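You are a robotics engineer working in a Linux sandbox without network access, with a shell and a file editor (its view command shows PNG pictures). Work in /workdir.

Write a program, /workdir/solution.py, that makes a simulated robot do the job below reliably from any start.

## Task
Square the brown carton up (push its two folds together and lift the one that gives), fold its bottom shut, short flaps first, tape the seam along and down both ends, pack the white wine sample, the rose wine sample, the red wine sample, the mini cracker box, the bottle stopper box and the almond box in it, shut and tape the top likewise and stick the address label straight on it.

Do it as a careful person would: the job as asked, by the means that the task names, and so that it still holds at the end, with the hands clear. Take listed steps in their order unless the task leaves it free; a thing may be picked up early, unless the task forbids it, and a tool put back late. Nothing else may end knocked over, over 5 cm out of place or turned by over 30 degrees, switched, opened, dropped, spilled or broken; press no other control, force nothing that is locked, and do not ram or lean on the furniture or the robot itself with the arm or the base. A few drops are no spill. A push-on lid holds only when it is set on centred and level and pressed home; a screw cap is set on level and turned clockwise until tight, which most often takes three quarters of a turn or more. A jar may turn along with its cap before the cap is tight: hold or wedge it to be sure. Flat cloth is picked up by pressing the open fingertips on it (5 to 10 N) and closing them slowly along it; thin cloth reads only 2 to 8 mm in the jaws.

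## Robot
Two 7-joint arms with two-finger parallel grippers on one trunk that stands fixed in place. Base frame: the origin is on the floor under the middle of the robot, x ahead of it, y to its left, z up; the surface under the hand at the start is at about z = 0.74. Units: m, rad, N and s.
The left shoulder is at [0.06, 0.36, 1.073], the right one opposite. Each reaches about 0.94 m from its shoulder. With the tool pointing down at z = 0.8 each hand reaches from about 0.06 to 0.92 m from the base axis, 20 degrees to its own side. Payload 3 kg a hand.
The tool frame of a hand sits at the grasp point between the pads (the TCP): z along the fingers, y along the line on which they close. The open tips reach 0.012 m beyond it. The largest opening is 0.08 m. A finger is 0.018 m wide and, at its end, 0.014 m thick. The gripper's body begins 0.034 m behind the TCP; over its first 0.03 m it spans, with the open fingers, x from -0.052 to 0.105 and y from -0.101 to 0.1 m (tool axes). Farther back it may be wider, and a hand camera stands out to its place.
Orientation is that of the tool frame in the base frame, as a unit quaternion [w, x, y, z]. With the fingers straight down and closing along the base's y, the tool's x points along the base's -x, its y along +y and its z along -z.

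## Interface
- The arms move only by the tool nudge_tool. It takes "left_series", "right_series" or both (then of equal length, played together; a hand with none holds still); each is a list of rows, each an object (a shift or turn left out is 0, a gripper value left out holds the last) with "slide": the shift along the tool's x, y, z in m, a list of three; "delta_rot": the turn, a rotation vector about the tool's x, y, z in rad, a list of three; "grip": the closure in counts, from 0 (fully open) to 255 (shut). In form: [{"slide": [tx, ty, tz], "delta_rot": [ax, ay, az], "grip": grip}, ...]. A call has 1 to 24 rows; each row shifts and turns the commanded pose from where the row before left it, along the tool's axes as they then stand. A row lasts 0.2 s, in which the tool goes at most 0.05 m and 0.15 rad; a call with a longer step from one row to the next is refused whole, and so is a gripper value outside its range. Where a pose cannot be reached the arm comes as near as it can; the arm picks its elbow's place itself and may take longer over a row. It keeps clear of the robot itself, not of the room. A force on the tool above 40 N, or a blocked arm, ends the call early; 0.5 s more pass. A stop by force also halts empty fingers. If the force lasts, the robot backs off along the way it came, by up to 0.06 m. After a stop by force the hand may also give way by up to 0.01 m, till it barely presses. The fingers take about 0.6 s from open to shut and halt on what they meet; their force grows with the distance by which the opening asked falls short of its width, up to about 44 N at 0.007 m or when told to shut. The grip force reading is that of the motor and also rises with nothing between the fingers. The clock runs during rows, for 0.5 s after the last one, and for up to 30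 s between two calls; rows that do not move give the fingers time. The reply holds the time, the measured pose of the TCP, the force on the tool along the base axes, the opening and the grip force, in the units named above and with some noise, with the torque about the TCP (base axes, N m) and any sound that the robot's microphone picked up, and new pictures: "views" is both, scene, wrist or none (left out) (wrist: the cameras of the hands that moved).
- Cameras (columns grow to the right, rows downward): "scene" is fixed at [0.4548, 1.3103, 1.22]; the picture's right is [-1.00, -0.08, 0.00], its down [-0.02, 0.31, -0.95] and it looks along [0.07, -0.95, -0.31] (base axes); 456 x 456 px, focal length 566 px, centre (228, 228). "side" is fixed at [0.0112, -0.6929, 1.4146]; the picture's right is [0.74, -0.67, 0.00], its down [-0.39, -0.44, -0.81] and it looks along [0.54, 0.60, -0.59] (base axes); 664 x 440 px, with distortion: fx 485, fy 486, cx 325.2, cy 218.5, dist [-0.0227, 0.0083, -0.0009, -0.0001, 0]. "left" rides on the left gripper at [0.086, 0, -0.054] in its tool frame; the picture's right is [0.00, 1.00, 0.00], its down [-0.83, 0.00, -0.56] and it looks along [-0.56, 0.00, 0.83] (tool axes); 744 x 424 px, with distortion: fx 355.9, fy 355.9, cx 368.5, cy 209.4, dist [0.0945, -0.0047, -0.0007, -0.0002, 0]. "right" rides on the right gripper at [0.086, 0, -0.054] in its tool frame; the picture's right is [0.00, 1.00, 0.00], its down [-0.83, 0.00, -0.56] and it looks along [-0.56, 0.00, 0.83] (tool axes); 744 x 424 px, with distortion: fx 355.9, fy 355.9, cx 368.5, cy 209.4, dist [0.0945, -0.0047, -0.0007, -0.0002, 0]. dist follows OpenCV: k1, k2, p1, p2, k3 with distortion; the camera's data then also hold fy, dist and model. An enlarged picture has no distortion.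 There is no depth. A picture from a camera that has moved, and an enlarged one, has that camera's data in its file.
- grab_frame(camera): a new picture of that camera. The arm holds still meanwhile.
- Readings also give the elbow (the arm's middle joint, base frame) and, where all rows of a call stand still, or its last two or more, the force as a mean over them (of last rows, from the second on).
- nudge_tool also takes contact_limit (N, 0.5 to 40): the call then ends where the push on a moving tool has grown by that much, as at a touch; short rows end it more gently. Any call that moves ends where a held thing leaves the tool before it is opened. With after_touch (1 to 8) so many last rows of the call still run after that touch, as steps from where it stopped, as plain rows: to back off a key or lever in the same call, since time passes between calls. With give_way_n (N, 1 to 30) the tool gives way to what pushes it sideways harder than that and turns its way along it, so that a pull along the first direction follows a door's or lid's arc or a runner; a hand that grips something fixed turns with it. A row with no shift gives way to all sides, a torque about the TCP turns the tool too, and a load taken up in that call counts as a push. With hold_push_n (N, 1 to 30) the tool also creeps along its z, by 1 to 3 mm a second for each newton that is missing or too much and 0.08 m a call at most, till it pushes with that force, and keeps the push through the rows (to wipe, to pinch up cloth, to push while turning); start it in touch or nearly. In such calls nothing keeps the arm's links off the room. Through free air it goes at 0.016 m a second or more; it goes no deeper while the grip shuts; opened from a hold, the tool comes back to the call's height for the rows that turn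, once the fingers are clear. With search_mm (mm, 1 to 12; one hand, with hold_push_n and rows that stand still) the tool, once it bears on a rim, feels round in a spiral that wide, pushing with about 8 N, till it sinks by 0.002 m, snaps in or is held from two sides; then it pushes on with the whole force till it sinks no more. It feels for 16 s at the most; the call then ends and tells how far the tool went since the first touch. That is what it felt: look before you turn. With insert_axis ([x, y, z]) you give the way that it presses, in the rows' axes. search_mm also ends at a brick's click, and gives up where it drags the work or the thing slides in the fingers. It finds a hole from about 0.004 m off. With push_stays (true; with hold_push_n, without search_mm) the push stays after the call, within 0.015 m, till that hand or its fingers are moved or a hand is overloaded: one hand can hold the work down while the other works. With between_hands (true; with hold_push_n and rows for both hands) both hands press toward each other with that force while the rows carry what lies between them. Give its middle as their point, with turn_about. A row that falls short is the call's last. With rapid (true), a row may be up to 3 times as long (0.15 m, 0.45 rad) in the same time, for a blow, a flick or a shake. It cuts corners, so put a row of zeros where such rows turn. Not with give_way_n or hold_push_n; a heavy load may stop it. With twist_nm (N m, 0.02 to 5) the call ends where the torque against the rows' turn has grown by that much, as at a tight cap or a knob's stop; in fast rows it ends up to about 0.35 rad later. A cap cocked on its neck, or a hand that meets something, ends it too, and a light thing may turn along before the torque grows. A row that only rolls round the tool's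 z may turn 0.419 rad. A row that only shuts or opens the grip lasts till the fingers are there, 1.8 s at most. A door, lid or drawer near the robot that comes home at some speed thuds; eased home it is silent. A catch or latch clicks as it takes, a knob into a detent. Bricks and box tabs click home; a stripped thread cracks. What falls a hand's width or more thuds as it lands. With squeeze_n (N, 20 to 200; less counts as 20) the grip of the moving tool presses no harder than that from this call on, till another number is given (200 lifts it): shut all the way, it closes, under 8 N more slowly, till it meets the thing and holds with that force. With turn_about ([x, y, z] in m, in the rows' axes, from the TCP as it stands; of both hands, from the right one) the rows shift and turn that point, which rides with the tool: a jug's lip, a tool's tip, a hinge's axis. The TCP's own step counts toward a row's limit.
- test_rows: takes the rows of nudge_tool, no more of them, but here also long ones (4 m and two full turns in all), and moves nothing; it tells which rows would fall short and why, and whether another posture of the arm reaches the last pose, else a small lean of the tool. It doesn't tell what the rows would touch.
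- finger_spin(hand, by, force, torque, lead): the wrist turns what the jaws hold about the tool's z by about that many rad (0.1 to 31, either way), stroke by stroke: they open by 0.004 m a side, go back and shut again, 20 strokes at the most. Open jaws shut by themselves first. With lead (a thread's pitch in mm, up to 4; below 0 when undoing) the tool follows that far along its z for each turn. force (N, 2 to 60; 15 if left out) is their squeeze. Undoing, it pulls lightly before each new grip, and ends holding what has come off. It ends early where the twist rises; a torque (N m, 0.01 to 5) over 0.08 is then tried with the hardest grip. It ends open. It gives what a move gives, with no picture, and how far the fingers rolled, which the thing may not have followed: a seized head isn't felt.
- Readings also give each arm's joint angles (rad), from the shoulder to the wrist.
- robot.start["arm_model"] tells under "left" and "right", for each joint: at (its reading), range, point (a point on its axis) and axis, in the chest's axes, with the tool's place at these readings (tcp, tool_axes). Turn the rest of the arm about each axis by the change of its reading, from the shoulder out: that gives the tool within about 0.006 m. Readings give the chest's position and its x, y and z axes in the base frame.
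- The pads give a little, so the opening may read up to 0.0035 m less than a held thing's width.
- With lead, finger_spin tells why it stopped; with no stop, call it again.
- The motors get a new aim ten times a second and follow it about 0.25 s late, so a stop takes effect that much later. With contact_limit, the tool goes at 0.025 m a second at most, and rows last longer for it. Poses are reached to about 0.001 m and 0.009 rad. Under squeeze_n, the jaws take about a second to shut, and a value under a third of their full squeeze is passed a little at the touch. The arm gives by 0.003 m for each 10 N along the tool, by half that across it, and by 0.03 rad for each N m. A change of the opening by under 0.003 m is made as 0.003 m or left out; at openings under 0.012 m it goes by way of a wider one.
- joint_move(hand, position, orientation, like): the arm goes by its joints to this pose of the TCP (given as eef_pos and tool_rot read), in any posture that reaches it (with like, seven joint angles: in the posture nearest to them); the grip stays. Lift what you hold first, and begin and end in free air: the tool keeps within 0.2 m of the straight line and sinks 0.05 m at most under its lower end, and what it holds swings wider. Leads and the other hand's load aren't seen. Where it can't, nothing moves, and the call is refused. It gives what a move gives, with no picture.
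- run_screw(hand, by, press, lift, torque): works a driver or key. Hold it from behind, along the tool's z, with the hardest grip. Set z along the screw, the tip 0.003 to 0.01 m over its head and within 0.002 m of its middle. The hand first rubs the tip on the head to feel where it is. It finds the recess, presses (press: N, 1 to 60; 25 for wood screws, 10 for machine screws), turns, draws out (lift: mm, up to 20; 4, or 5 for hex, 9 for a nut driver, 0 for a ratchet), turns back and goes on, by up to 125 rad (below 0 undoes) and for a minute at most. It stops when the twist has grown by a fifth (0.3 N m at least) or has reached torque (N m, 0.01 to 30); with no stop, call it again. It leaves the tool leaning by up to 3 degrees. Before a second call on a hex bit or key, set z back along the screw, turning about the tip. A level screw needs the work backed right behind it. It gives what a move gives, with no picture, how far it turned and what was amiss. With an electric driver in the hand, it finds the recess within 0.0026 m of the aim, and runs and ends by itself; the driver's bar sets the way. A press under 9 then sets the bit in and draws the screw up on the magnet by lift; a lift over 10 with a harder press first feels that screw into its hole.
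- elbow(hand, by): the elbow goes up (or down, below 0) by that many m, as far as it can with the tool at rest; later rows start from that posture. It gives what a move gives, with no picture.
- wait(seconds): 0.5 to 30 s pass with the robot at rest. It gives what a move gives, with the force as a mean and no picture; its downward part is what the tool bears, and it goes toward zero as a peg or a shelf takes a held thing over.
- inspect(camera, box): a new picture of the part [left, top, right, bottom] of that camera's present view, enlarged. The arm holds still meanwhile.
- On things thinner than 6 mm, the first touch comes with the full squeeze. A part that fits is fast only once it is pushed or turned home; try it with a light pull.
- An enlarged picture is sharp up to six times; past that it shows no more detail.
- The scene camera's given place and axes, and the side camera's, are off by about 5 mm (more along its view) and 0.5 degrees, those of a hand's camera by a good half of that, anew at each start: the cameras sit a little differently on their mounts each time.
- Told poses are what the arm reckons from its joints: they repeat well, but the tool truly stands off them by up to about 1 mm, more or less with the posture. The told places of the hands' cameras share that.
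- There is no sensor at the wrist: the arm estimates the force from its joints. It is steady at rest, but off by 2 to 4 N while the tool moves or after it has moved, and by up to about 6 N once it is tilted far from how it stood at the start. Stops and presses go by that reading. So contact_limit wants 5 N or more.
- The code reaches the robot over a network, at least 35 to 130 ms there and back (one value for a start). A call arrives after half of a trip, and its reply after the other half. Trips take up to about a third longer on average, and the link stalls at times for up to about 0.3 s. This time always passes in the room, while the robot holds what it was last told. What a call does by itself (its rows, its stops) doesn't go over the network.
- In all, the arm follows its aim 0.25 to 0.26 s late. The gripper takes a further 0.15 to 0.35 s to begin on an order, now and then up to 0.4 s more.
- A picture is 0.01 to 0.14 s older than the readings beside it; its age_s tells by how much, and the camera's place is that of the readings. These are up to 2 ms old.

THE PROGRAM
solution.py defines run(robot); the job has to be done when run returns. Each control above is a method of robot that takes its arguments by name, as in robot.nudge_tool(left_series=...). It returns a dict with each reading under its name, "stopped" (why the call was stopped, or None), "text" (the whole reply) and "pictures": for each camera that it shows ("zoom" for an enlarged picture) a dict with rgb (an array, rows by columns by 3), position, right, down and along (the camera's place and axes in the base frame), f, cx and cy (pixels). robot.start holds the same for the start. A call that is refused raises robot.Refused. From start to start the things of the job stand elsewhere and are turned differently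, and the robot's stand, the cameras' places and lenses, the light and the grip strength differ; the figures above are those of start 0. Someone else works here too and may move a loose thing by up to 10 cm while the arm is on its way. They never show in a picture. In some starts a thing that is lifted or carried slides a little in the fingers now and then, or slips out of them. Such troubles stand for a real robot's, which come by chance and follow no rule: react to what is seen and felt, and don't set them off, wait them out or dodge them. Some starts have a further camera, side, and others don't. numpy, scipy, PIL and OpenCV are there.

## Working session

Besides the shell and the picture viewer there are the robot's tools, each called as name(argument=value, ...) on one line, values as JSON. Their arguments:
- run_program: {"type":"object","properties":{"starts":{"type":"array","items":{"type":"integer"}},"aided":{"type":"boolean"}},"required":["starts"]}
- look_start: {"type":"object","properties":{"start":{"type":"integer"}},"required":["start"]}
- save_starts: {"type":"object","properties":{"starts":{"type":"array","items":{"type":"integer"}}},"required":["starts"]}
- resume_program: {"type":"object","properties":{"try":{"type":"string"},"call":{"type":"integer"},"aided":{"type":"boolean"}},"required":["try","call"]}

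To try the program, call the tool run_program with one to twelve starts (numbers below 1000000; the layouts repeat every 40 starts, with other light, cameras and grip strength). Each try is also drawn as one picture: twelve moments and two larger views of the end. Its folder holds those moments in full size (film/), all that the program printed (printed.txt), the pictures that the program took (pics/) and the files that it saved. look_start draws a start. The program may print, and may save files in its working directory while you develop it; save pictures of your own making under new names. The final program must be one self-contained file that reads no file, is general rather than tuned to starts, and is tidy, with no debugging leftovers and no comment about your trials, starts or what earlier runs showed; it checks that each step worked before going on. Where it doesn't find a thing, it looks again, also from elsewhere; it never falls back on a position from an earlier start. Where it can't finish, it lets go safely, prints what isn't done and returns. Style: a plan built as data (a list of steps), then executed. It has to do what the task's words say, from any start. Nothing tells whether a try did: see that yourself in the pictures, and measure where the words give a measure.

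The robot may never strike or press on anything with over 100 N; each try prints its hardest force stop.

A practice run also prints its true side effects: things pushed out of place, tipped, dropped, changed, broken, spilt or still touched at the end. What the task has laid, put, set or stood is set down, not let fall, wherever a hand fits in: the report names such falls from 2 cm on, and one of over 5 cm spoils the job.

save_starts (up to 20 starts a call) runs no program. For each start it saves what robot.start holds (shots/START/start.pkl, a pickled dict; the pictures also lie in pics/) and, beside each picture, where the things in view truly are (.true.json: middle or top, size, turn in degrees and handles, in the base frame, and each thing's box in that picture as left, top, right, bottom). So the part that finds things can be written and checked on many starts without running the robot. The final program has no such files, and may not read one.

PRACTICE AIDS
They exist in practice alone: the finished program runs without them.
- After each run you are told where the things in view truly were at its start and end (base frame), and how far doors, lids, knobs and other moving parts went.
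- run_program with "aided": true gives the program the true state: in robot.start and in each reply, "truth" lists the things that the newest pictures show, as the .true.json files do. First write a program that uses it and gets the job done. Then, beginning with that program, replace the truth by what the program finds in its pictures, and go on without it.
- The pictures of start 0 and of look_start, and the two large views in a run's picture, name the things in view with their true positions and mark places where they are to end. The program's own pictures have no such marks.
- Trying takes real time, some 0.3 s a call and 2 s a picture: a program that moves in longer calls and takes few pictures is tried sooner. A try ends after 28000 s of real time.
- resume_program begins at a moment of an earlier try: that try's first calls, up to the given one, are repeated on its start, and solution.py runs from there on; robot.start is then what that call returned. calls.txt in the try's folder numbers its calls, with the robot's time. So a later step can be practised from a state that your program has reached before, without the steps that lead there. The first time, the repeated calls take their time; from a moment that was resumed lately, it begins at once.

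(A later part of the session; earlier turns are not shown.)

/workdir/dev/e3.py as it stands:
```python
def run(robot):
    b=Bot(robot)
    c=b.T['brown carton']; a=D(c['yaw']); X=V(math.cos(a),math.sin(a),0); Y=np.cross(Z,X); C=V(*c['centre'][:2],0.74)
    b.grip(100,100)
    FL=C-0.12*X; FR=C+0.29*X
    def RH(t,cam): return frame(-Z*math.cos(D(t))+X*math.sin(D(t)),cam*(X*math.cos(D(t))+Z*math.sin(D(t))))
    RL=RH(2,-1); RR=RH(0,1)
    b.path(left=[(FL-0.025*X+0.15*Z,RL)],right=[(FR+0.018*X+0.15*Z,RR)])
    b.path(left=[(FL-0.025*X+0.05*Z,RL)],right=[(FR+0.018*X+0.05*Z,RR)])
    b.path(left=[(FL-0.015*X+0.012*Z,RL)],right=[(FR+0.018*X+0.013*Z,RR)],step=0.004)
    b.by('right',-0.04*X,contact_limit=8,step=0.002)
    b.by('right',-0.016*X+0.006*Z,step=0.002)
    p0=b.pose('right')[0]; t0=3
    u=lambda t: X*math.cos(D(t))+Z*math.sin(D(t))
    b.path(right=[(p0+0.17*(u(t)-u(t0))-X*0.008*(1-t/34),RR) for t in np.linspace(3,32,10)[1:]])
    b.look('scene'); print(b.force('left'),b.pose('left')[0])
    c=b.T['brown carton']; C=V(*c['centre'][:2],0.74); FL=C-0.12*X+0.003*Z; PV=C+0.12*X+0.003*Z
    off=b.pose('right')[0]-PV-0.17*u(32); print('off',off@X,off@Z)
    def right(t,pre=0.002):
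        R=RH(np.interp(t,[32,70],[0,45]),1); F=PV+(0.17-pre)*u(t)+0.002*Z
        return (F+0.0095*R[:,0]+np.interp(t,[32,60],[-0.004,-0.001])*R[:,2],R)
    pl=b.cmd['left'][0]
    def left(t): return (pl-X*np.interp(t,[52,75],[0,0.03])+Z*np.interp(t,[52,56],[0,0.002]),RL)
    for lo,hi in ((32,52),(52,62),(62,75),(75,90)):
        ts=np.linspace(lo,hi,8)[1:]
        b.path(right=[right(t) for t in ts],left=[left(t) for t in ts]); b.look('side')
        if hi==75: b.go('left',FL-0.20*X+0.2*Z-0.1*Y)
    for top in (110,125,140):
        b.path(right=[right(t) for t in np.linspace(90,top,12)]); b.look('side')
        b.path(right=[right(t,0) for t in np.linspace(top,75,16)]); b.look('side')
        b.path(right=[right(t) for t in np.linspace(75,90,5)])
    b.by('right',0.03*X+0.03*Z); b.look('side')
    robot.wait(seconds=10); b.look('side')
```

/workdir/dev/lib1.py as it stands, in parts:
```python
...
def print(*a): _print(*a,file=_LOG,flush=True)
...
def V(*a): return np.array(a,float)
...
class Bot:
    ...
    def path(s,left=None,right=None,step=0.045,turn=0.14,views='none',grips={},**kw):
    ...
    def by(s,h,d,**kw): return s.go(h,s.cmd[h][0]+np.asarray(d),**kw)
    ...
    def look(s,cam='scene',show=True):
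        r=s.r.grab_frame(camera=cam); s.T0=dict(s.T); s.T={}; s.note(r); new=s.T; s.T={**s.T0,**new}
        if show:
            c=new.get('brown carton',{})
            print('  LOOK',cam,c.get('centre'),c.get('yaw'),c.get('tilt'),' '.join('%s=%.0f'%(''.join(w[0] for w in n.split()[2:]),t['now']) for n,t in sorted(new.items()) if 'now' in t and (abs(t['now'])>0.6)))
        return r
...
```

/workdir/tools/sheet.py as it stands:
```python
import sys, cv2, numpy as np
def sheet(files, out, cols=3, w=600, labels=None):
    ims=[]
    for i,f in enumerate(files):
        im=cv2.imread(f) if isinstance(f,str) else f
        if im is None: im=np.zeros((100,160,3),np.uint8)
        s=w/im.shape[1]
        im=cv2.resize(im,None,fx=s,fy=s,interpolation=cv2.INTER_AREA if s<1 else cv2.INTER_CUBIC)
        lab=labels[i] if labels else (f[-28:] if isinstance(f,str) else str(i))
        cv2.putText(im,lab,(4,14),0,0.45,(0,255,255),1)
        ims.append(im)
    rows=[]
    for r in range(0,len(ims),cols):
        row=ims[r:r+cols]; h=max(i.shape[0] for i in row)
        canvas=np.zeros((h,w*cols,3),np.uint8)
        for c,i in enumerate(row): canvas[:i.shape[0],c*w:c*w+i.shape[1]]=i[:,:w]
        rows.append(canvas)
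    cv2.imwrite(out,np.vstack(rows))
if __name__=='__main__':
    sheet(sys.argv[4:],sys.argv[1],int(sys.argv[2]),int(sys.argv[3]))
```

```bash
cd /workdir; R=$(ls -d runs/* | tail -1); tail -n +5 $R/log.txt; python3 tools/sheet.py view/a.png 4 400 $(ls $R/pics/*side.png | tail -12)
```

```text
 8.4 l [0.6161 0.1571 0.7524] err [-0.3  0.2  0.4] 0.005 F [-1.9, -0.6, 4.2] w 0.049  
 8.4 r [ 0.5397 -0.2791  0.7529] err [ 0.2  0.2 -0.1] 0.004 F [-0.4, 0.3, 1.5] w 0.049  
 11.3 r [ 0.542  -0.2622  0.7524] err [ -4.5 -22.3  -0.6] 0.004 F [-0.8, 0.0, 0.2] w 0.049   row 12 (right hand):  changed by as much as was asked; the
 13.7 r [ 0.5442 -0.2534  0.7581] err [-0.6 -7.  -0.3] 0.004 F [-3.2, -16.8, -0.5] w 0.049  
 16.1 r [ 0.5486 -0.2385  0.8409] err [ -0.1 -10.8   1.6] 0.007 F [-5.8, -27.2, 5.4] w 0.049  
  LOOK scene [0.598, 0.048, 0.768] -100.0 13 bw=178 lw=2 rw=2
[ 3.9 22.3  0.6] [0.6196 0.1723 0.7527]
off 0.02655746486815158 0.007813725080355147
 17.2 l [0.6203 0.1755 0.7525] err [ 3.9 18.6  0.5] 0.020 F [-0.8, -1.1, -0.6] w 0.049   row 2 (right hand):  passed its limit at 43 N (the reading
 17.2 r [ 0.5504 -0.2316  0.8451] err [ -7.4 -51.7 -37.8] 0.365 F [0.8, 1.2, -0.2] w 0.049 [0.248, 0.286, 0.01, 2.36, -0.093, 0.52, -1.059]  row 2 (right hand):  passed its limit at 43 N (the reading
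  LOOK side [0.598, 0.045, 0.742] -100.0 0 bw=178 lw=2 rw=2
 19.6 l [0.6194 0.1696 0.7539] err [ 0.7 -0.2 -0.1] 0.002 F [-0.7, -2.2, -0.8] w 0.049  
 19.6 r [ 0.5622 -0.1566  0.8995] err [-0.  -1.7 -0.2] 0.005 F [-0.7, 0.8, 0.8] w 0.049  
  LOOK side [0.596, 0.031, 0.742] -100.0 0 bw=178 lw=2 rw=2
 21.7 l [0.6222 0.1856 0.7538] err [ 0.5 -0.9 -0.2] 0.002 F [-1.2, -2.1, -0.2] w 0.049  
 21.7 r [ 0.5686 -0.1207  0.9144] err [ 0.  -1.8 -0.3] 0.008 F [0.0, -0.7, 1.2] w 0.049  
  LOOK side [0.596, 0.031, 0.742] -100.0 0 bw=178 lw=2 rw=2
 23.9 l [0.5544 0.3809 0.9426] err [-0.7  0.4 -0.4] 0.002 F [-0.2, -1.8, -2.2] w 0.049  
 27.1 l [0.6219 0.1868 0.7543] err [0.2 0.3 0.3] 0.002 F [-0.7, -1.0, -0.2] w 0.049  
 27.1 r [ 0.5762 -0.0778  0.9202] err [ 0.1 -1.7 -0.2] 0.005 F [-2.1, 0.5, 2.5] w 0.049  
  LOOK side [0.596, 0.031, 0.742] -100.0 0 bw=178 lw=2 rw=2
 31.4 r [ 0.5859 -0.0253  0.9112] err [-0.2 -5.8  0.9] 0.004 F [-1.0, 0.1, 3.2] w 0.049  
  LOOK side [0.596, 0.031, 0.742] -100.0 0 bw=178 lw=2
 35.3 r [ 0.5678 -0.125   0.9173] err [-0.7 -5.6  0.7] 0.002 F [-0.7, 2.4, 2.0] w 0.049  
  LOOK side [0.596, 0.031, 0.742] -100.0 0 bw=178 lw=2 rw=2
 37.1 r [ 0.5753 -0.0815  0.9215] err [-0.8 -5.4  1.1] 0.004 F [-1.2, 2.4, 0.4] w 0.049  
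 39.3 r [ 0.5853 -0.0255  0.9116] err [ -7.6 -44.3  21.6] 0.004 F [-0.7, 1.2, 1.6] w 0.049  
  LOOK side [0.596, 0.031, 0.742] -100.0 0 bw=178 lw=2
 40.1 r [ 0.5853 -0.0257  0.9116] err [16.8 93.7 -5. ] 0.002 F [-0.7, 1.1, 1.6] w 0.049  
  LOOK side [0.596, 0.031, 0.742] -100.0 0 bw=178 lw=2
 42.2 r [ 0.5763 -0.0764  0.9202] err [ 0.2 -0.3 -0.2] 0.004 F [-1.1, 0.7, 2.1] w 0.049  
 44.0 r [ 0.5851 -0.0247  0.9115] err [-13.4 -75.3  51.1] 0.002 F [-1.4, 1.5, 0.6] w 0.049  
  LOOK side [0.596, 0.031, 0.742] -100.0 0 bw=178 lw=2
 44.9 r [ 0.5851 -0.0248  0.9117] err [16.6 94.6 -4.9] 0.002 F [-1.4, 1.4, 0.7] w 0.049  
  LOOK side [0.596, 0.031, 0.742] -100.0 0 bw=178 lw=2
 47.0 r [ 0.5761 -0.0767  0.9202] err [-0.  -0.6 -0.2] 0.002 F [-1.1, 1.1, 1.1] w 0.049  
 47.8 r [ 0.5704 -0.105   0.9505] err [-0.5  0.6  0.1] 0.002 F [-0.8, -0.3, 1.5] w 0.049  
  LOOK side [0.596, 0.031, 0.742] -100.0 0 bw=178 lw=2 rw=2
  LOOK side [0.596, 0.031, 0.742] -100.0 0 bw=178 lw=2 rw=2
```

```bash
cd /workdir
python3 - <<'EOF'
s=open('/workdir/dev/e3.py').read()
s=s.replace("RL=RH(2,-1); RR=RH(0,1)","RL=RH(8,-1); RR=RH(5,1)")
s=s.replace("FL-0.015*X+0.012*Z","FL-0.015*X+0.013*Z").replace("FR+0.018*X+0.013*Z","FR+0.018*X+0.014*Z")
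s=s.replace("    b.by('right',-0.016*X+0.006*Z,step=0.002)\n","""    b.by('right',-0.008*X+0.006*Z,step=0.002); b.look('right')
    for i in range(8):
        if b.T['brown carton back wall']['now']<177.5: break
        b.by('right',-0.003*X,step=0.002); b.look('right')
""")
s=s.replace("np.interp(t,[32,70],[0,45])","np.interp(t,[32,70],[5,45])")
s=s.replace("        b.path(right=[right(t) for t in ts],left=[left(t) for t in ts]); b.look('side')","        b.path(right=[right(t) for t in ts],left=[left(t) for t in ts] if hi<80 else None); b.look('side')")
s=s.replace("FL-0.20*X+0.2*Z-0.1*Y","V(0.45,0.5,1.0)")
open('/workdir/dev/e3.py','w').write(s)
EOF
cat dev/lib1.py dev/e3.py > solution.py
```

```text
(no output)
```

run_program(starts=[7], aided=true)

```text
start 7: the program ran to its end; ended at 66 s after 41 calls; force stops 0; side effects: none; picture: runs/011_start7/film.png
truly, at the start (base frame, m): brown carton middle [0.593, 0.024, 0.742], turned -100.0 degrees; white wine sample middle [0.623, 0.329, 0.758], turned -35.0 degrees; brown carton inside top [0.549, 0.032, 0.828], turned -100.0 degrees; rose wine sample middle [0.821, -0.024, 0.758], turned 86.0 degrees; red wine sample middle [0.719, 0.226, 0.758], turned 1.0 degrees; mini cracker box middle [0.539, 0.413, 0.757], turned 88.0 degrees; bottle stopper box middle [0.423, 0.128, 0.756], turned 70.0 degrees; almond box middle [0.734, 0.352, 0.755], turned 167.0 degrees; address label middle [0.539, -0.576, 0.815], turned -90.0 degrees; brown carton back wall middle [0.563, -0.143, 0.752], turned to 178.0 degrees (shut 90.0, open 0.0); brown carton right wall middle [0.557, -0.178, 0.745], turned to 2.0 degrees (shut 90.0, open 0.0); brown carton back bottom flap middle [0.471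, -0.126, 0.752], turned to 0.0 degrees (shut 90.0, open 0.0); brown carton right bottom flap middle [0.468, -0.161, 0.745], turned to -0.0 degrees (shut 90.0, open 0.0); brown carton back top flap middle [0.655, -0.16, 0.752], turned to 0.0 degrees (shut 90.0, open 0.0); brown carton right top flap middle [0.645, -0.193, 0.745], turned to -0.0 degrees (shut 90.0, open 0.0); brown carton left bottom flap middle [0.511, 0.075, 0.749], turned to 0.0 degrees (shut 90.0, open 0.0)
truly, at the end (base frame, m): brown carton middle [0.597, 0.052, 0.742], turned -100.0 degrees; white wine sample middle [0.623, 0.329, 0.758], turned -35.0 degrees; brown carton inside top [0.553, 0.059, 0.828], turned -100.0 degrees; rose wine sample middle [0.821, -0.024, 0.758], turned 86.0 degrees; red wine sample middle [0.719, 0.226, 0.758], turned 1.0 degrees; mini cracker box middle [0.539, 0.413, 0.757], turned 88.0 degrees; bottle stopper box middle [0.423, 0.128, 0.756], turned 70.0 degrees; almond box middle [0.734, 0.352, 0.755], turned 167.0 degrees; address label middle [0.539, -0.576, 0.815], turned -90.0 degrees; brown carton back wall middle [0.568, -0.113, 0.779], turned to 168.8 degrees (shut 90.0, open 0.0); brown carton right wall middle [0.561, -0.149, 0.758], turned to 11.2 degrees (shut 90.0, open 0.0); brown carton back top flap middle [0.66, -0.129, 0.779], turned to 0.0 degrees (shut 90.0, open 0.0); brown carton back bottom flap middle [0.476, -0.096, 0.779], turned to 0.0 degrees (shut 90.0, open 0.0); brown carton right top flap middle [0.65, -0.165, 0.758], turned to -0.0 degrees (shut 90.0, open 0.0); brown carton right bottom flap middle [0.473, -0.133, 0.758], turned to -0.0 degrees (shut 90.0, open 0.0); brown carton left wall middle [0.603, 0.088, 0.762],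 turned to 11.2 degrees (shut 90.0, open 0.0)
truly, parts that move: brown carton back wall turns from 90 (shut) to 0 (open) degrees: 178 at the start, 120.3 to 178 on the way, 168.8 at the end; brown carton right wall turns from 90 (shut) to 0 (open) degrees: 2 at the start, 2 to 59.7 on the way, 11.2 at the end; brown carton back bottom flap turns from 90 (shut) to 0 (open) degrees: 0 at the start, 0 to 0 on the way, 0 at the end; brown carton right bottom flap turns from 90 (shut) to 0 (open) degrees: -0 at the start, -0 to -0 on the way, -0 at the end; brown carton back top flap turns from 90 (shut) to 0 (open) degrees: 0 at the start, 0 to 0 on the way, 0 at the end; brown carton right top flap turns from 90 (shut) to 0 (open) degrees: -0 at the start, -0 to -0 on the way, -0 at the end; brown carton left bottom flap turns from 90 (shut) to 0 (open) degrees: 0 at the start, 0 to 0 on the way, 0 at the end; brown carton left wall turns from 90 (shut) to 0 (open) degrees: 2 at the start, 2 to 59.7 on the way, 11.2 at the end
```

```bash
cd /workdir; R=$(ls -d runs/* | tail -1); tail -n +5 $R/log.txt | cut -c1-170; python3 tools/sheet.py view/a.png 4 400 $(ls $R/pics/*side.png | tail -12)
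```

```text
 8.2 l [0.6157 0.1567 0.7533] err [-0.7 -0.2  0.3] 0.002 F [-1.2, -0.9, 0.4] w 0.049  
 8.2 r [ 0.54   -0.2791  0.7535] err [ 0.5  0.2 -0.5] 0.002 F [-0.6, 0.2, 1.6] w 0.049  
 11.0 r [ 0.5425 -0.2636  0.7533] err [ -4.  -23.7  -0.7] 0.001 F [-0.3, -0.9, 0.0] w 0.049   row 11 (right hand):  changed by as much as was asked; the
 12.6 r [ 0.5432 -0.2588  0.7593] err [-0.7 -3.1  0. ] 0.003 F [-1.8, -9.2, -0.4] w 0.049  
  LOOK right [0.595, 0.036, 0.743] -100.0 1 bw=178 lw=2 rw=2
 13.7 r [ 0.5434 -0.2571  0.7589] err [-1.  -4.3 -0.4] 0.004 F [-2.4, -11.8, 0.3] w 0.049  
  LOOK right [0.595, 0.037, 0.743] -100.0 1 bw=178 lw=2 rw=2
 14.8 r [ 0.544  -0.2556  0.7591] err [-0.9 -5.8 -0.2] 0.005 F [-2.6, -13.8, 0.9] w 0.049  
  LOOK right [0.595, 0.038, 0.742] -100.0 0 bw=176 lw=4 rw=4
 17.2 r [ 0.5485 -0.2326  0.8418] err [-0.  -2.7  1.5] 0.004 F [-1.3, -9.0, 2.9] w 0.049  
  LOOK scene [0.595, 0.036, 0.742] -100.0 0 bw=147 lw=33 rw=33
[ 0.   8.5 -0.4] [0.6175 0.1647 0.7533]
off 0.00842582637399896 0.008713725080355159
 19.3 l [0.6173 0.1635 0.7534] err [0.9 6.6 0.4] 0.010 F [-0.5, 6.1, 0.1] w 0.049  
 19.3 r [ 0.5553 -0.1937  0.8869] err [ 0.4 -2.1  3.7] 0.004 F [-1.6, -6.4, 6.8] w 0.049  
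  LOOK side [0.594, 0.034, 0.742] -100.0 0 bw=127 lw=53 rw=53
 21.5 l [0.6187 0.1723 0.7556] err [-0.   2.5  0.6] 0.003 F [-1.0, -0.1, -1.1] w 0.049  
 21.5 r [ 0.559  -0.1673  0.9005] err [-0.2 -0.5  0.7] 0.005 F [0.4, -2.2, 1.3] w 0.049  
  LOOK side [0.595, 0.042, 0.742] -100.0 0 bw=120 lw=60 rw=60
 23.6 l [0.6215 0.189  0.7552] err [-0.2  2.5  0.2] 0.003 F [-0.4, -1.8, -1.2] w 0.049  
 23.6 r [ 0.5655 -0.1304  0.9143] err [-0.1  0.5 -0.4] 0.003 F [-2.1, 1.9, 1.8] w 0.049  
  LOOK side [0.597, 0.052, 0.742] -100.0 0 bw=169 lw=11 rw=11
 26.3 l [0.4504 0.501  1.0009] err [0.4 1.  0.9] 0.004 F [-0.6, -2.1, -1.4] w 0.049  
 28.3 r [ 0.573  -0.088   0.9205] err [-0.1  0.1  0.1] 0.003 F [-2.2, 1.4, 2.7] w 0.049  
  LOOK side [0.597, 0.052, 0.742] -100.0 0 bw=169 lw=11 rw=11
 31.4 r [ 0.5824 -0.0311  0.9106] err [-0.7  0.4  0.3] 0.003 F [-1.2, 0.7, 2.7] w 0.049  
  LOOK side [0.597, 0.052, 0.742] -100.0 0 bw=169 lw=11 rw=11
 35.3 r [ 0.5654 -0.1314  0.9168] err [-0.1  0.   0.2] 0.003 F [-0.6, 1.9, 1.5] w 0.049  
  LOOK side [0.597, 0.052, 0.742] -100.0 0 bw=169 lw=11 rw=11
 37.1 r [ 0.5731 -0.0879  0.9196] err [-0.   0.2 -0.8] 0.004 F [-0.9, 2.3, 0.7] w 0.049  
 40.0 r [0.589  0.0068 0.8896] err [-0.9 -0.  -0.4] 0.004 F [-2.6, 0.4, 2.2] w 0.049  
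  LOOK side [0.597, 0.052, 0.742] -100.0 0 bw=169 lw=11
 43.9 r [ 0.565  -0.1316  0.917 ] err [-0.5 -0.2  0.4] 0.003 F [-1.0, 2.8, 0.3] w 0.049  
  LOOK side [0.597, 0.052, 0.742] -100.0 0 bw=169 lw=11 rw=11
 45.6 r [ 0.5724 -0.0881  0.9202] err [-0.7 -0.  -0.2] 0.003 F [-1.7, -0.7, 0.3] w 0.049  
 48.6 r [0.5951 0.0379 0.8608] err [-0.4 -0.7  0.4] 0.003 F [-1.8, 1.4, 1.2] w 0.049  
  LOOK side [0.597, 0.052, 0.742] -100.0 0 bw=169 lw=11
 52.5 r [ 0.5651 -0.1319  0.9165] err [-0.4 -0.5 -0.1] 0.003 F [0.8, 1.9, 1.8] w 0.049  
  LOOK side [0.597, 0.052, 0.742] -100.0 0 bw=169 lw=11 rw=11
 54.1 r [ 0.5726 -0.0882  0.9203] err [-0.5 -0.1 -0.1] 0.006 F [-0.1, 0.2, 0.3] w 0.049  
 55.1 r [ 0.5679 -0.1181  0.9504] err [-0.  -0.5 -0. ] 0.003 F [-0.3, 1.6, 0.5] w 0.049  
  LOOK side [0.597, 0.052, 0.742] -100.0 0 bw=169 lw=11 rw=11
  LOOK side [0.597, 0.052, 0.742] -100.0 0 bw=169 lw=11 rw=11
```

```bash
cd /workdir; ls; ls runs dev tools; cat dev/lib1.py; cat dev/e3.py
```

```text
dev
pics
runs
shots
solution.py
start0
tools
view
dev:
e1.py
e2.py
e3.py
lib0.py
lib1.py

runs:
003_start0
004_start0
005_start0
006_start0
007_start0
008_start0
009_start0
010_start7
011_start7

tools:
kin.py
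ortho.py
sheet.py
summ.py
import numpy as np, cv2, json, math, time
from scipy.spatial.transform import Rotation as Rot
np.set_printoptions(precision=4,suppress=True,linewidth=200)
_LOG=open('log.txt','w'); _print=print
def print(*a): _print(*a,file=_LOG,flush=True)
def q2R(q): return Rot.from_quat([q[1],q[2],q[3],q[0]]).as_matrix()
def R2q(R):
    q=Rot.from_matrix(R).as_quat(); return [float(q[3]),float(q[0]),float(q[1]),float(q[2])]
def rv(v): return Rot.from_rotvec(np.asarray(v,float)).as_matrix()
def logR(R): return Rot.from_matrix(R).as_rotvec()
def Rz(a): return rv([0,0,a])
DOWN=np.diag([-1.,1,-1]); Z=np.array([0,0,1.]); D=math.radians
def V(*a): return np.array(a,float)
def unit(v): v=np.asarray(v,float); return v/np.linalg.norm(v)
def frame(z,x):
    z=unit(z); x=np.asarray(x,float); x=unit(x-z*(x@z)); return np.column_stack([x,np.cross(z,x),z])
class Bot:
    def __init__(s,robot):
        s.r=robot; s.last=robot.start; s.T={}
        s.cmd={h:s.pose(h) for h in ('left','right')}; s.note(robot.start); s.quiet=False
    def note(s,r):
        tr=r.get('truth')
        if tr:
            for t in (tr['things'] if isinstance(tr,dict) else tr): s.T[t['name']]=t
    def pose(s,h): return np.array(s.last[h+'_eef_pos']),q2R(s.last[h+'_tool_rot'])
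    def force(s,h): return np.array(s.last[h+'_contact_force'])
    def path(s,left=None,right=None,step=0.045,turn=0.14,views='none',grips={},**kw):
        ways={h:w for h,w in (('left',left),('right',right)) if w is not None}
        cur={h:s.cmd[h] for h in ways}; seq={h:[] for h in ways}
        for i in range(len(next(iter(ways.values())))):
            k=1
            for h in ways:
                p,R=cur[h]; p1,R1=ways[h][i]
                k=max(k,int(math.ceil(max(np.linalg.norm(p1-p)/step,np.linalg.norm(logR(R.T@R1))/turn)-1e-6)))
            for h in ways:
                p,R=cur[h]; p1,R1=ways[h][i]; w=logR(R.T@R1)
                for j in range(1,k+1): seq[h].append((p+(np.asarray(p1)-p)*j/k,R@rv(w*j/k)))
                cur[h]=(np.asarray(p1,float),R1)
        n=len(next(iter(seq.values())))
        for a in range(0,n,24):
            args={}
            for h in ways:
                p,R=s.cmd[h]; rows=[]
                for p1,R1 in seq[h][a:a+24]:
                    rows.append({'slide':(R.T@(p1-p)).tolist(),'delta_rot':logR(R.T@R1).tolist()}); p,R=p1,R1
                if h in grips and a==0: rows[0]['grip']=grips[h]
                args[h+'_series']=rows; s.cmd[h]=(p,R)
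            s.last=s.r.nudge_tool(**args,views=views if a+24>=n else 'none',**kw); s.note(s.last)
            if s.last['stopped']: break
        for h in ways:
            pp,RR=s.pose(h); p,R=s.cmd[h]; e=np.linalg.norm(logR(RR.T@R))
            if not s.quiet or s.last['stopped']: print(' %.1f'%s.last['clock'],h[0],pp,'err',np.round((pp-p)*1000,1),'%.3f'%e,'F',s.last[h+'_contact_force'],'w',s.last[h+'_grip_width'],s.last[h+'_joint angles'] if e>0.03 else '',(s.last['stopped'] or '')[:90].replace('stopped in','').replace('the force on the tool',''))
            if s.last['stopped'] or 'hold_push_n' in kw or np.linalg.norm(pp-p)>0.015 or e>0.08: s.cmd[h]=(pp,RR)
        return s.last
    def go(s,h,p,R=None,**kw):
        return s.path(**{h:[(np.asarray(p,float),s.cmd[h][1] if R is None else R)]},**kw)
    def by(s,h,d,**kw): return s.go(h,s.cmd[h][0]+np.asarray(d),**kw)
    def grip(s,left=None,right=None,**kw):
        s.last=s.r.nudge_tool(**{h+'_series':[{'grip':g}] for h,g in (('left',left),('right',right)) if g is not None},**kw); s.note(s.last); return s.last
    def jm(s,h,p,R,like=None):
        s.last=s.r.joint_move(hand=h,position=list(map(float,p)),orientation=R2q(R),**({'like':list(like)} if like is not None else {}))
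        s.cmd[h]=(np.asarray(p,float),R); print(' jm',h,s.pose(h)[0]-p,s.last[h+'_joint angles'],s.last['stopped'] or '')
    def look(s,cam='scene',show=True):
        r=s.r.grab_frame(camera=cam); s.T0=dict(s.T); s.T={}; s.note(r); new=s.T; s.T={**s.T0,**new}
        if show:
            c=new.get('brown carton',{})
            print('  LOOK',cam,c.get('centre'),c.get('yaw'),c.get('tilt'),' '.join('%s=%.0f'%(''.join(w[0] for w in n.split()[2:]),t['now']) for n,t in sorted(new.items()) if 'now' in t and (abs(t['now'])>0.6)))
        return r
    def zoomat(b,cam,P,half,c=None):
        if c is None: c=b.r.grab_frame(camera=cam)['pictures'][cam]
        d=np.asarray(P)-c['position']; z=d@c['along']
        u=c['cx']+c['f']*(d@c['right'])/z; v=c['cy']+c['f']*(d@c['down'])/z; h=half*c['f']/z
        H,W=c['rgb'].shape[:2]
        r=b.r.inspect(camera=cam,box=[int(max(0,u-h*W/H)),int(max(0,v-h)),int(min(W,u+h*W/H)),int(min(H,v+h))]); b.note(r); return r
def run(robot):
    b=Bot(robot)
    c=b.T['brown carton']; a=D(c['yaw']); X=V(math.cos(a),math.sin(a),0); Y=np.cross(Z,X); C=V(*c['centre'][:2],0.74)
    b.grip(100,100)
    FL=C-0.12*X; FR=C+0.29*X
    def RH(t,cam): return frame(-Z*math.cos(D(t))+X*math.sin(D(t)),cam*(X*math.cos(D(t))+Z*math.sin(D(t))))
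    RL=RH(8,-1); RR=RH(5,1)
    b.path(left=[(FL-0.025*X+0.15*Z,RL)],right=[(FR+0.018*X+0.15*Z,RR)])
    b.path(left=[(FL-0.025*X+0.05*Z,RL)],right=[(FR+0.018*X+0.05*Z,RR)])
    b.path(left=[(FL-0.015*X+0.013*Z,RL)],right=[(FR+0.018*X+0.014*Z,RR)],step=0.004)
    b.by('right',-0.04*X,contact_limit=8,step=0.002)
    b.by('right',-0.008*X+0.006*Z,step=0.002); b.look('right')
    for i in range(8):
        if b.T['brown carton back wall']['now']<177.5: break
        b.by('right',-0.003*X,step=0.002); b.look('right')
    p0=b.pose('right')[0]; t0=3
    u=lambda t: X*math.cos(D(t))+Z*math.sin(D(t))
    b.path(right=[(p0+0.17*(u(t)-u(t0))-X*0.008*(1-t/34),RR) for t in np.linspace(3,32,10)[1:]])
    b.look('scene'); print(b.force('left'),b.pose('left')[0])
    c=b.T['brown carton']; C=V(*c['centre'][:2],0.74); FL=C-0.12*X+0.003*Z; PV=C+0.12*X+0.003*Z
    off=b.pose('right')[0]-PV-0.17*u(32); print('off',off@X,off@Z)
    def right(t,pre=0.002):
        R=RH(np.interp(t,[32,70],[5,45]),1); F=PV+(0.17-pre)*u(t)+0.002*Z
        return (F+0.0095*R[:,0]+np.interp(t,[32,60],[-0.004,-0.001])*R[:,2],R)
    pl=b.cmd['left'][0]
    def left(t): return (pl-X*np.interp(t,[52,75],[0,0.03])+Z*np.interp(t,[52,56],[0,0.002]),RL)
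    for lo,hi in ((32,52),(52,62),(62,75),(75,90)):
        ts=np.linspace(lo,hi,8)[1:]
        b.path(right=[right(t) for t in ts],left=[left(t) for t in ts] if hi<80 else None); b.look('side')
        if hi==75: b.go('left',V(0.45,0.5,1.0))
    for top in (110,125,140):
        b.path(right=[right(t) for t in np.linspace(90,top,12)]); b.look('side')
        b.path(right=[right(t,0) for t in np.linspace(top,75,16)]); b.look('side')
        b.path(right=[right(t) for t in np.linspace(75,90,5)])
    b.by('right',0.03*X+0.03*Z); b.look('side')
    robot.wait(seconds=10); b.look('side')
```

View /workdir/start0/pics/000_side.png

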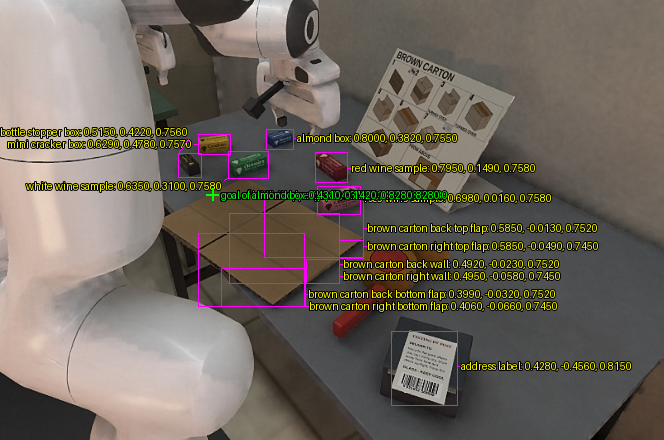

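View /workdir/start0/pics/000_scene.png

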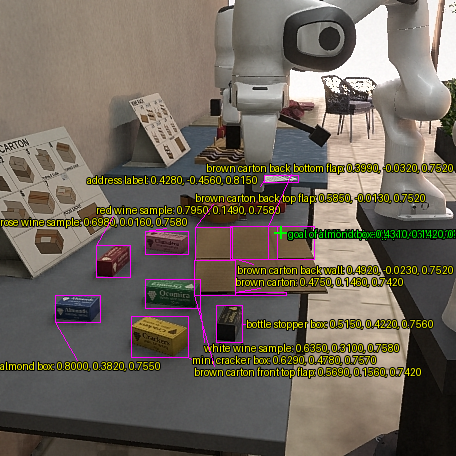

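```bash
cd /workdir; cat runs/011_start7/calls.txt | cut -c1-150 | head -30; cat runs/011_start7/log.txt | head -40; ls runs/011_start7 runs/011_start7/pics | head -40; python3 -c "
import pickle;d=pickle.load(open('shots/7/start.pkl','rb'));print(d.keys())"; cat shots/7/pics/*scene.true.json | head -c 2500
```

```text
1 1.2 s nudge_tool
2 4.4 s nudge_tool
3 5.6 s nudge_tool
4 8.2 s nudge_tool
5 11.0 s nudge_tool
6 12.6 s nudge_tool
7 12.7 s grab_frame
8 13.7 s nudge_tool
9 13.8 s grab_frame
10 14.8 s nudge_tool
11 14.8 s grab_frame
12 17.2 s nudge_tool
13 17.3 s grab_frame
14 19.3 s nudge_tool
15 19.5 s grab_frame
16 21.5 s nudge_tool
17 21.6 s grab_frame
18 23.6 s nudge_tool
19 23.6 s grab_frame
20 26.3 s nudge_tool
21 28.3 s nudge_tool
22 28.4 s grab_frame
23 31.4 s nudge_tool
24 31.5 s grab_frame
25 35.3 s nudge_tool
26 35.3 s grab_frame
27 37.1 s nudge_tool
28 40.0 s nudge_tool
29 40.1 s grab_frame
30 43.9 s nudge_tool
 4.4 l [0.6184 0.1668 0.8896] err [ 0.2  0.  -0.4] 0.007 F [-1.3, -0.6, -0.2] w 0.049  
 4.4 r [ 0.5395 -0.2789  0.89  ] err [-0.   0.4  0. ] 0.005 F [0.0, -0.1, 1.1] w 0.049  
 5.6 l [0.6185 0.1669 0.7906] err [0.3 0.1 0.6] 0.003 F [-1.7, -0.1, -0.4] w 0.049  
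 5.6 r [ 0.5397 -0.2791  0.7904] err [0.2 0.2 0.4] 0.003 F [-1.8, -0.5, 1.8] w 0.049  
 8.2 l [0.6157 0.1567 0.7533] err [-0.7 -0.2  0.3] 0.002 F [-1.2, -0.9, 0.4] w 0.049  
 8.2 r [ 0.54   -0.2791  0.7535] err [ 0.5  0.2 -0.5] 0.002 F [-0.6, 0.2, 1.6] w 0.049  
 11.0 r [ 0.5425 -0.2636  0.7533] err [ -4.  -23.7  -0.7] 0.001 F [-0.3, -0.9, 0.0] w 0.049   row 11 (right hand):  changed by as much as was asked; the
 12.6 r [ 0.5432 -0.2588  0.7593] err [-0.7 -3.1  0. ] 0.003 F [-1.8, -9.2, -0.4] w 0.049  
  LOOK right [0.595, 0.036, 0.743] -100.0 1 bw=178 lw=2 rw=2
 13.7 r [ 0.5434 -0.2571  0.7589] err [-1.  -4.3 -0.4] 0.004 F [-2.4, -11.8, 0.3] w 0.049  
  LOOK right [0.595, 0.037, 0.743] -100.0 1 bw=178 lw=2 rw=2
 14.8 r [ 0.544  -0.2556  0.7591] err [-0.9 -5.8 -0.2] 0.005 F [-2.6, -13.8, 0.9] w 0.049  
  LOOK right [0.595, 0.038, 0.742] -100.0 0 bw=176 lw=4 rw=4
 17.2 r [ 0.5485 -0.2326  0.8418] err [-0.  -2.7  1.5] 0.004 F [-1.3, -9.0, 2.9] w 0.049  
  LOOK scene [0.595, 0.036, 0.742] -100.0 0 bw=147 lw=33 rw=33
[ 0.   8.5 -0.4] [0.6175 0.1647 0.7533]
off 0.00842582637399896 0.008713725080355159
 19.3 l [0.6173 0.1635 0.7534] err [0.9 6.6 0.4] 0.010 F [-0.5, 6.1, 0.1] w 0.049  
 19.3 r [ 0.5553 -0.1937  0.8869] err [ 0.4 -2.1  3.7] 0.004 F [-1.6, -6.4, 6.8] w 0.049  
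  LOOK side [0.594, 0.034, 0.742] -100.0 0 bw=127 lw=53 rw=53
 21.5 l [0.6187 0.1723 0.7556] err [-0.   2.5  0.6] 0.003 F [-1.0, -0.1, -1.1] w 0.049  
 21.5 r [ 0.559  -0.1673  0.9005] err [-0.2 -0.5  0.7] 0.005 F [0.4, -2.2, 1.3] w 0.049  
  LOOK side [0.595, 0.042, 0.742] -100.0 0 bw=120 lw=60 rw=60
 23.6 l [0.6215 0.189  0.7552] err [-0.2  2.5  0.2] 0.003 F [-0.4, -1.8, -1.2] w 0.049  
 23.6 r [ 0.5655 -0.1304  0.9143] err [-0.1  0.5 -0.4] 0.003 F [-2.1, 1.9, 1.8] w 0.049  
  LOOK side [0.597, 0.052, 0.742] -100.0 0 bw=169 lw=11 rw=11
 26.3 l [0.4504 0.501  1.0009] err [0.4 1.  0.9] 0.004 F [-0.6, -2.1, -1.4] w 0.049  
 28.3 r [ 0.573  -0.088   0.9205] err [-0.1  0.1  0.1] 0.003 F [-2.2, 1.4, 2.7] w 0.049  
  LOOK side [0.597, 0.052, 0.742] -100.0 0 bw=169 lw=11 rw=11
 31.4 r [ 0.5824 -0.0311  0.9106] err [-0.7  0.4  0.3] 0.003 F [-1.2, 0.7, 2.7] w 0.049  
  LOOK side [0.597, 0.052, 0.742] -100.0 0 bw=169 lw=11 rw=11
 35.3 r [ 0.5654 -0.1314  0.9168] err [-0.1  0.   0.2] 0.003 F [-0.6, 1.9, 1.5] w 0.049  
  LOOK side [0.597, 0.052, 0.742] -100.0 0 bw=169 lw=11 rw=11
 37.1 r [ 0.5731 -0.0879  0.9196] err [-0.   0.2 -0.8] 0.004 F [-0.9, 2.3, 0.7] w 0.049  
 40.0 r [0.589  0.0068 0.8896] err [-0.9 -0.  -0.4] 0.004 F [-2.6, 0.4, 2.2] w 0.049  
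  LOOK side [0.597, 0.052, 0.742] -100.0 0 bw=169 lw=11
 43.9 r [ 0.565  -0.1316  0.917 ] err [-0.5 -0.2  0.4] 0.003 F [-1.0, 2.8, 0.3] w 0.049  
  LOOK side [0.597, 0.052, 0.742] -100.0 0 bw=169 lw=11 rw=11
 45.6 r [ 0.5724 -0.0881  0.9202] err [-0.7 -0.  -0.2] 0.003 F [-1.7, -0.7, 0.3] w 0.049  
 48.6 r [0.5951 0.0379 0.8608] err [-0.4 -0.7  0.4] 0.003 F [-1.8, 1.4, 1.2] w 0.049  
runs/011_start7:
calls.txt
film
film.png
log.txt
pics
printed.txt
solution.py

runs/011_start7/pics:
000_left.json
000_left.png
000_right.json
000_right.png
000_scene.json
000_scene.png
000_side.json
000_side.png
009_right.json
009_right.png
011_right.json
011_right.png
013_right.json
013_right.png
016_scene.json
016_scene.png
018_side.json
018_side.png
020_side.json
020_side.png
023_side.json
023_side.png
026_side.json
026_side.png
029_side.json
029_side.png
031_side.json
031_side.png
035_side.json
035_side.png
dict_keys(['stopped', 'text', 'clock', 'left_eef_pos', 'left_tool_rot', 'left_contact_force', 'left_torque', 'left_grip_width', 'left_gripper_force', 'left_joint angles', 'left_elbow', 'right_eef_pos', 'right_tool_rot', 'right_contact_force', 'right_torque', 'right_grip_width', 'right_gripper_force', 'right_joint angles', 'right_elbow', 'chest position', 'chest axes', 'pictures', 'arm_model'])
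{"time_s": 0.0, "things": [{"name": "brown carton", "centre": [0.593, 0.024, 0.742], "size": [0.24, 0.101, 0.004], "yaw": -100.0, "tilt": 0, "foot_top_z": [0.74, 0.743]}, {"name": "white wine sample", "centre": [0.623, 0.329, 0.758], "size": [0.1, 0.036, 0.036], "yaw": -35.0, "tilt": 0, "foot_top_z": [0.74, 0.776], "box": [196, 162, 231, 181]}, {"name": "brown carton inside", "top": [0.549, 0.032, 0.828], "size": [0.228, 0.158], "yaw": -100.0}, {"name": "rose wine sample", "centre": [0.821, -0.024, 0.758], "size": [0.1, 0.036, 0.036], "yaw": 86.0, "tilt": 0, "foot_top_z": [0.74, 0.776], "box": [313, 197, 343, 228]}, {"name": "red wine sample", "centre": [0.719, 0.226, 0.758], "size": [0.1, 0.036, 0.036], "yaw": 1.0, "tilt": 0, "foot_top_z": [0.74, 0.776], "box": [237, 170, 274, 190]}, {"name": "mini cracker box", "centre": [0.539, 0.413, 0.757], "size": [0.085, 0.042, 0.034], "yaw": 88.0, "tilt": 0, "foot_top_z": [0.74, 0.774], "box": [172, 155, 190, 175]}, {"name": "bottle stopper box", "centre": [0.423, 0.128, 0.756], "size": [0.072, 0.032, 0.032], "yaw": 70.0, "tilt": 0, "foot_top_z": [0.74, 0.772], "box": [152, 197, 169, 220]}, {"name": "almond box", "centre": [0.734, 0.352, 0.755], "size": [0.068, 0.042, 0.03], "yaw": 167.0, "tilt": 0, "foot_top_z": [0.74, 0.77], "box": [234, 159, 257, 173]}, {"name": "address label", "centre": [0.539, -0.576, 0.815], "size": [0.076, 0.114, 0.0], "yaw": -90.0, "tilt": 0, "foot_top_z": [0.814, 0.816], "box": [289, 347, 393, 408]}, {"name": "brown carton back wall", "centre": [0.563, -0.143, 0.752], "moves": "turns", "axis": [-0.98, 0.18, 0.0], "pivot": [0.542, -0.261, 0.75], "now": 178.0, "shut_open": [90.0, 0.0], "box": [218, 226, 283, 287]}, {"name": "brown carton right wall", "centre": [0.557, -0.178, 0.745], "moves": "turns", "axis":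 [-0.98, 0.18, 0.0], "pivot": [0.572, -0.094, 0.743], "now": 2.0, "shut_open": [90.0, 0.0], "box": [233, 284, 281, 289]}, {"name": "brown carton back bottom flap", "centre": [0.471, -0.126, 0.752], "handles": [[0.43, -0.158, 0.752]], "moves": "turns", "axis": [-0.18, -0.98, 0.0], "pivot": [0.513, -0.134, 0.752], "now": 0.0, "shut_open": [90.0, 0.0], "box": [182, 229, 231, 289]}, {"name": "brown carton right bottom flap", "centre": [0.468, -0.161, 0.745], "handles": [[0.439, -0.128, 0.744]], "moves": "turns", "axis": [0.18, 0.98, -0.03], "pivot": [0.511, -0.169, 0.745], "now": -0.0, "shut_open": [90.0, 0.0], "box": [190, 286, 233, 291]}, {"name": "brown carton back top flap", "centre": [
```

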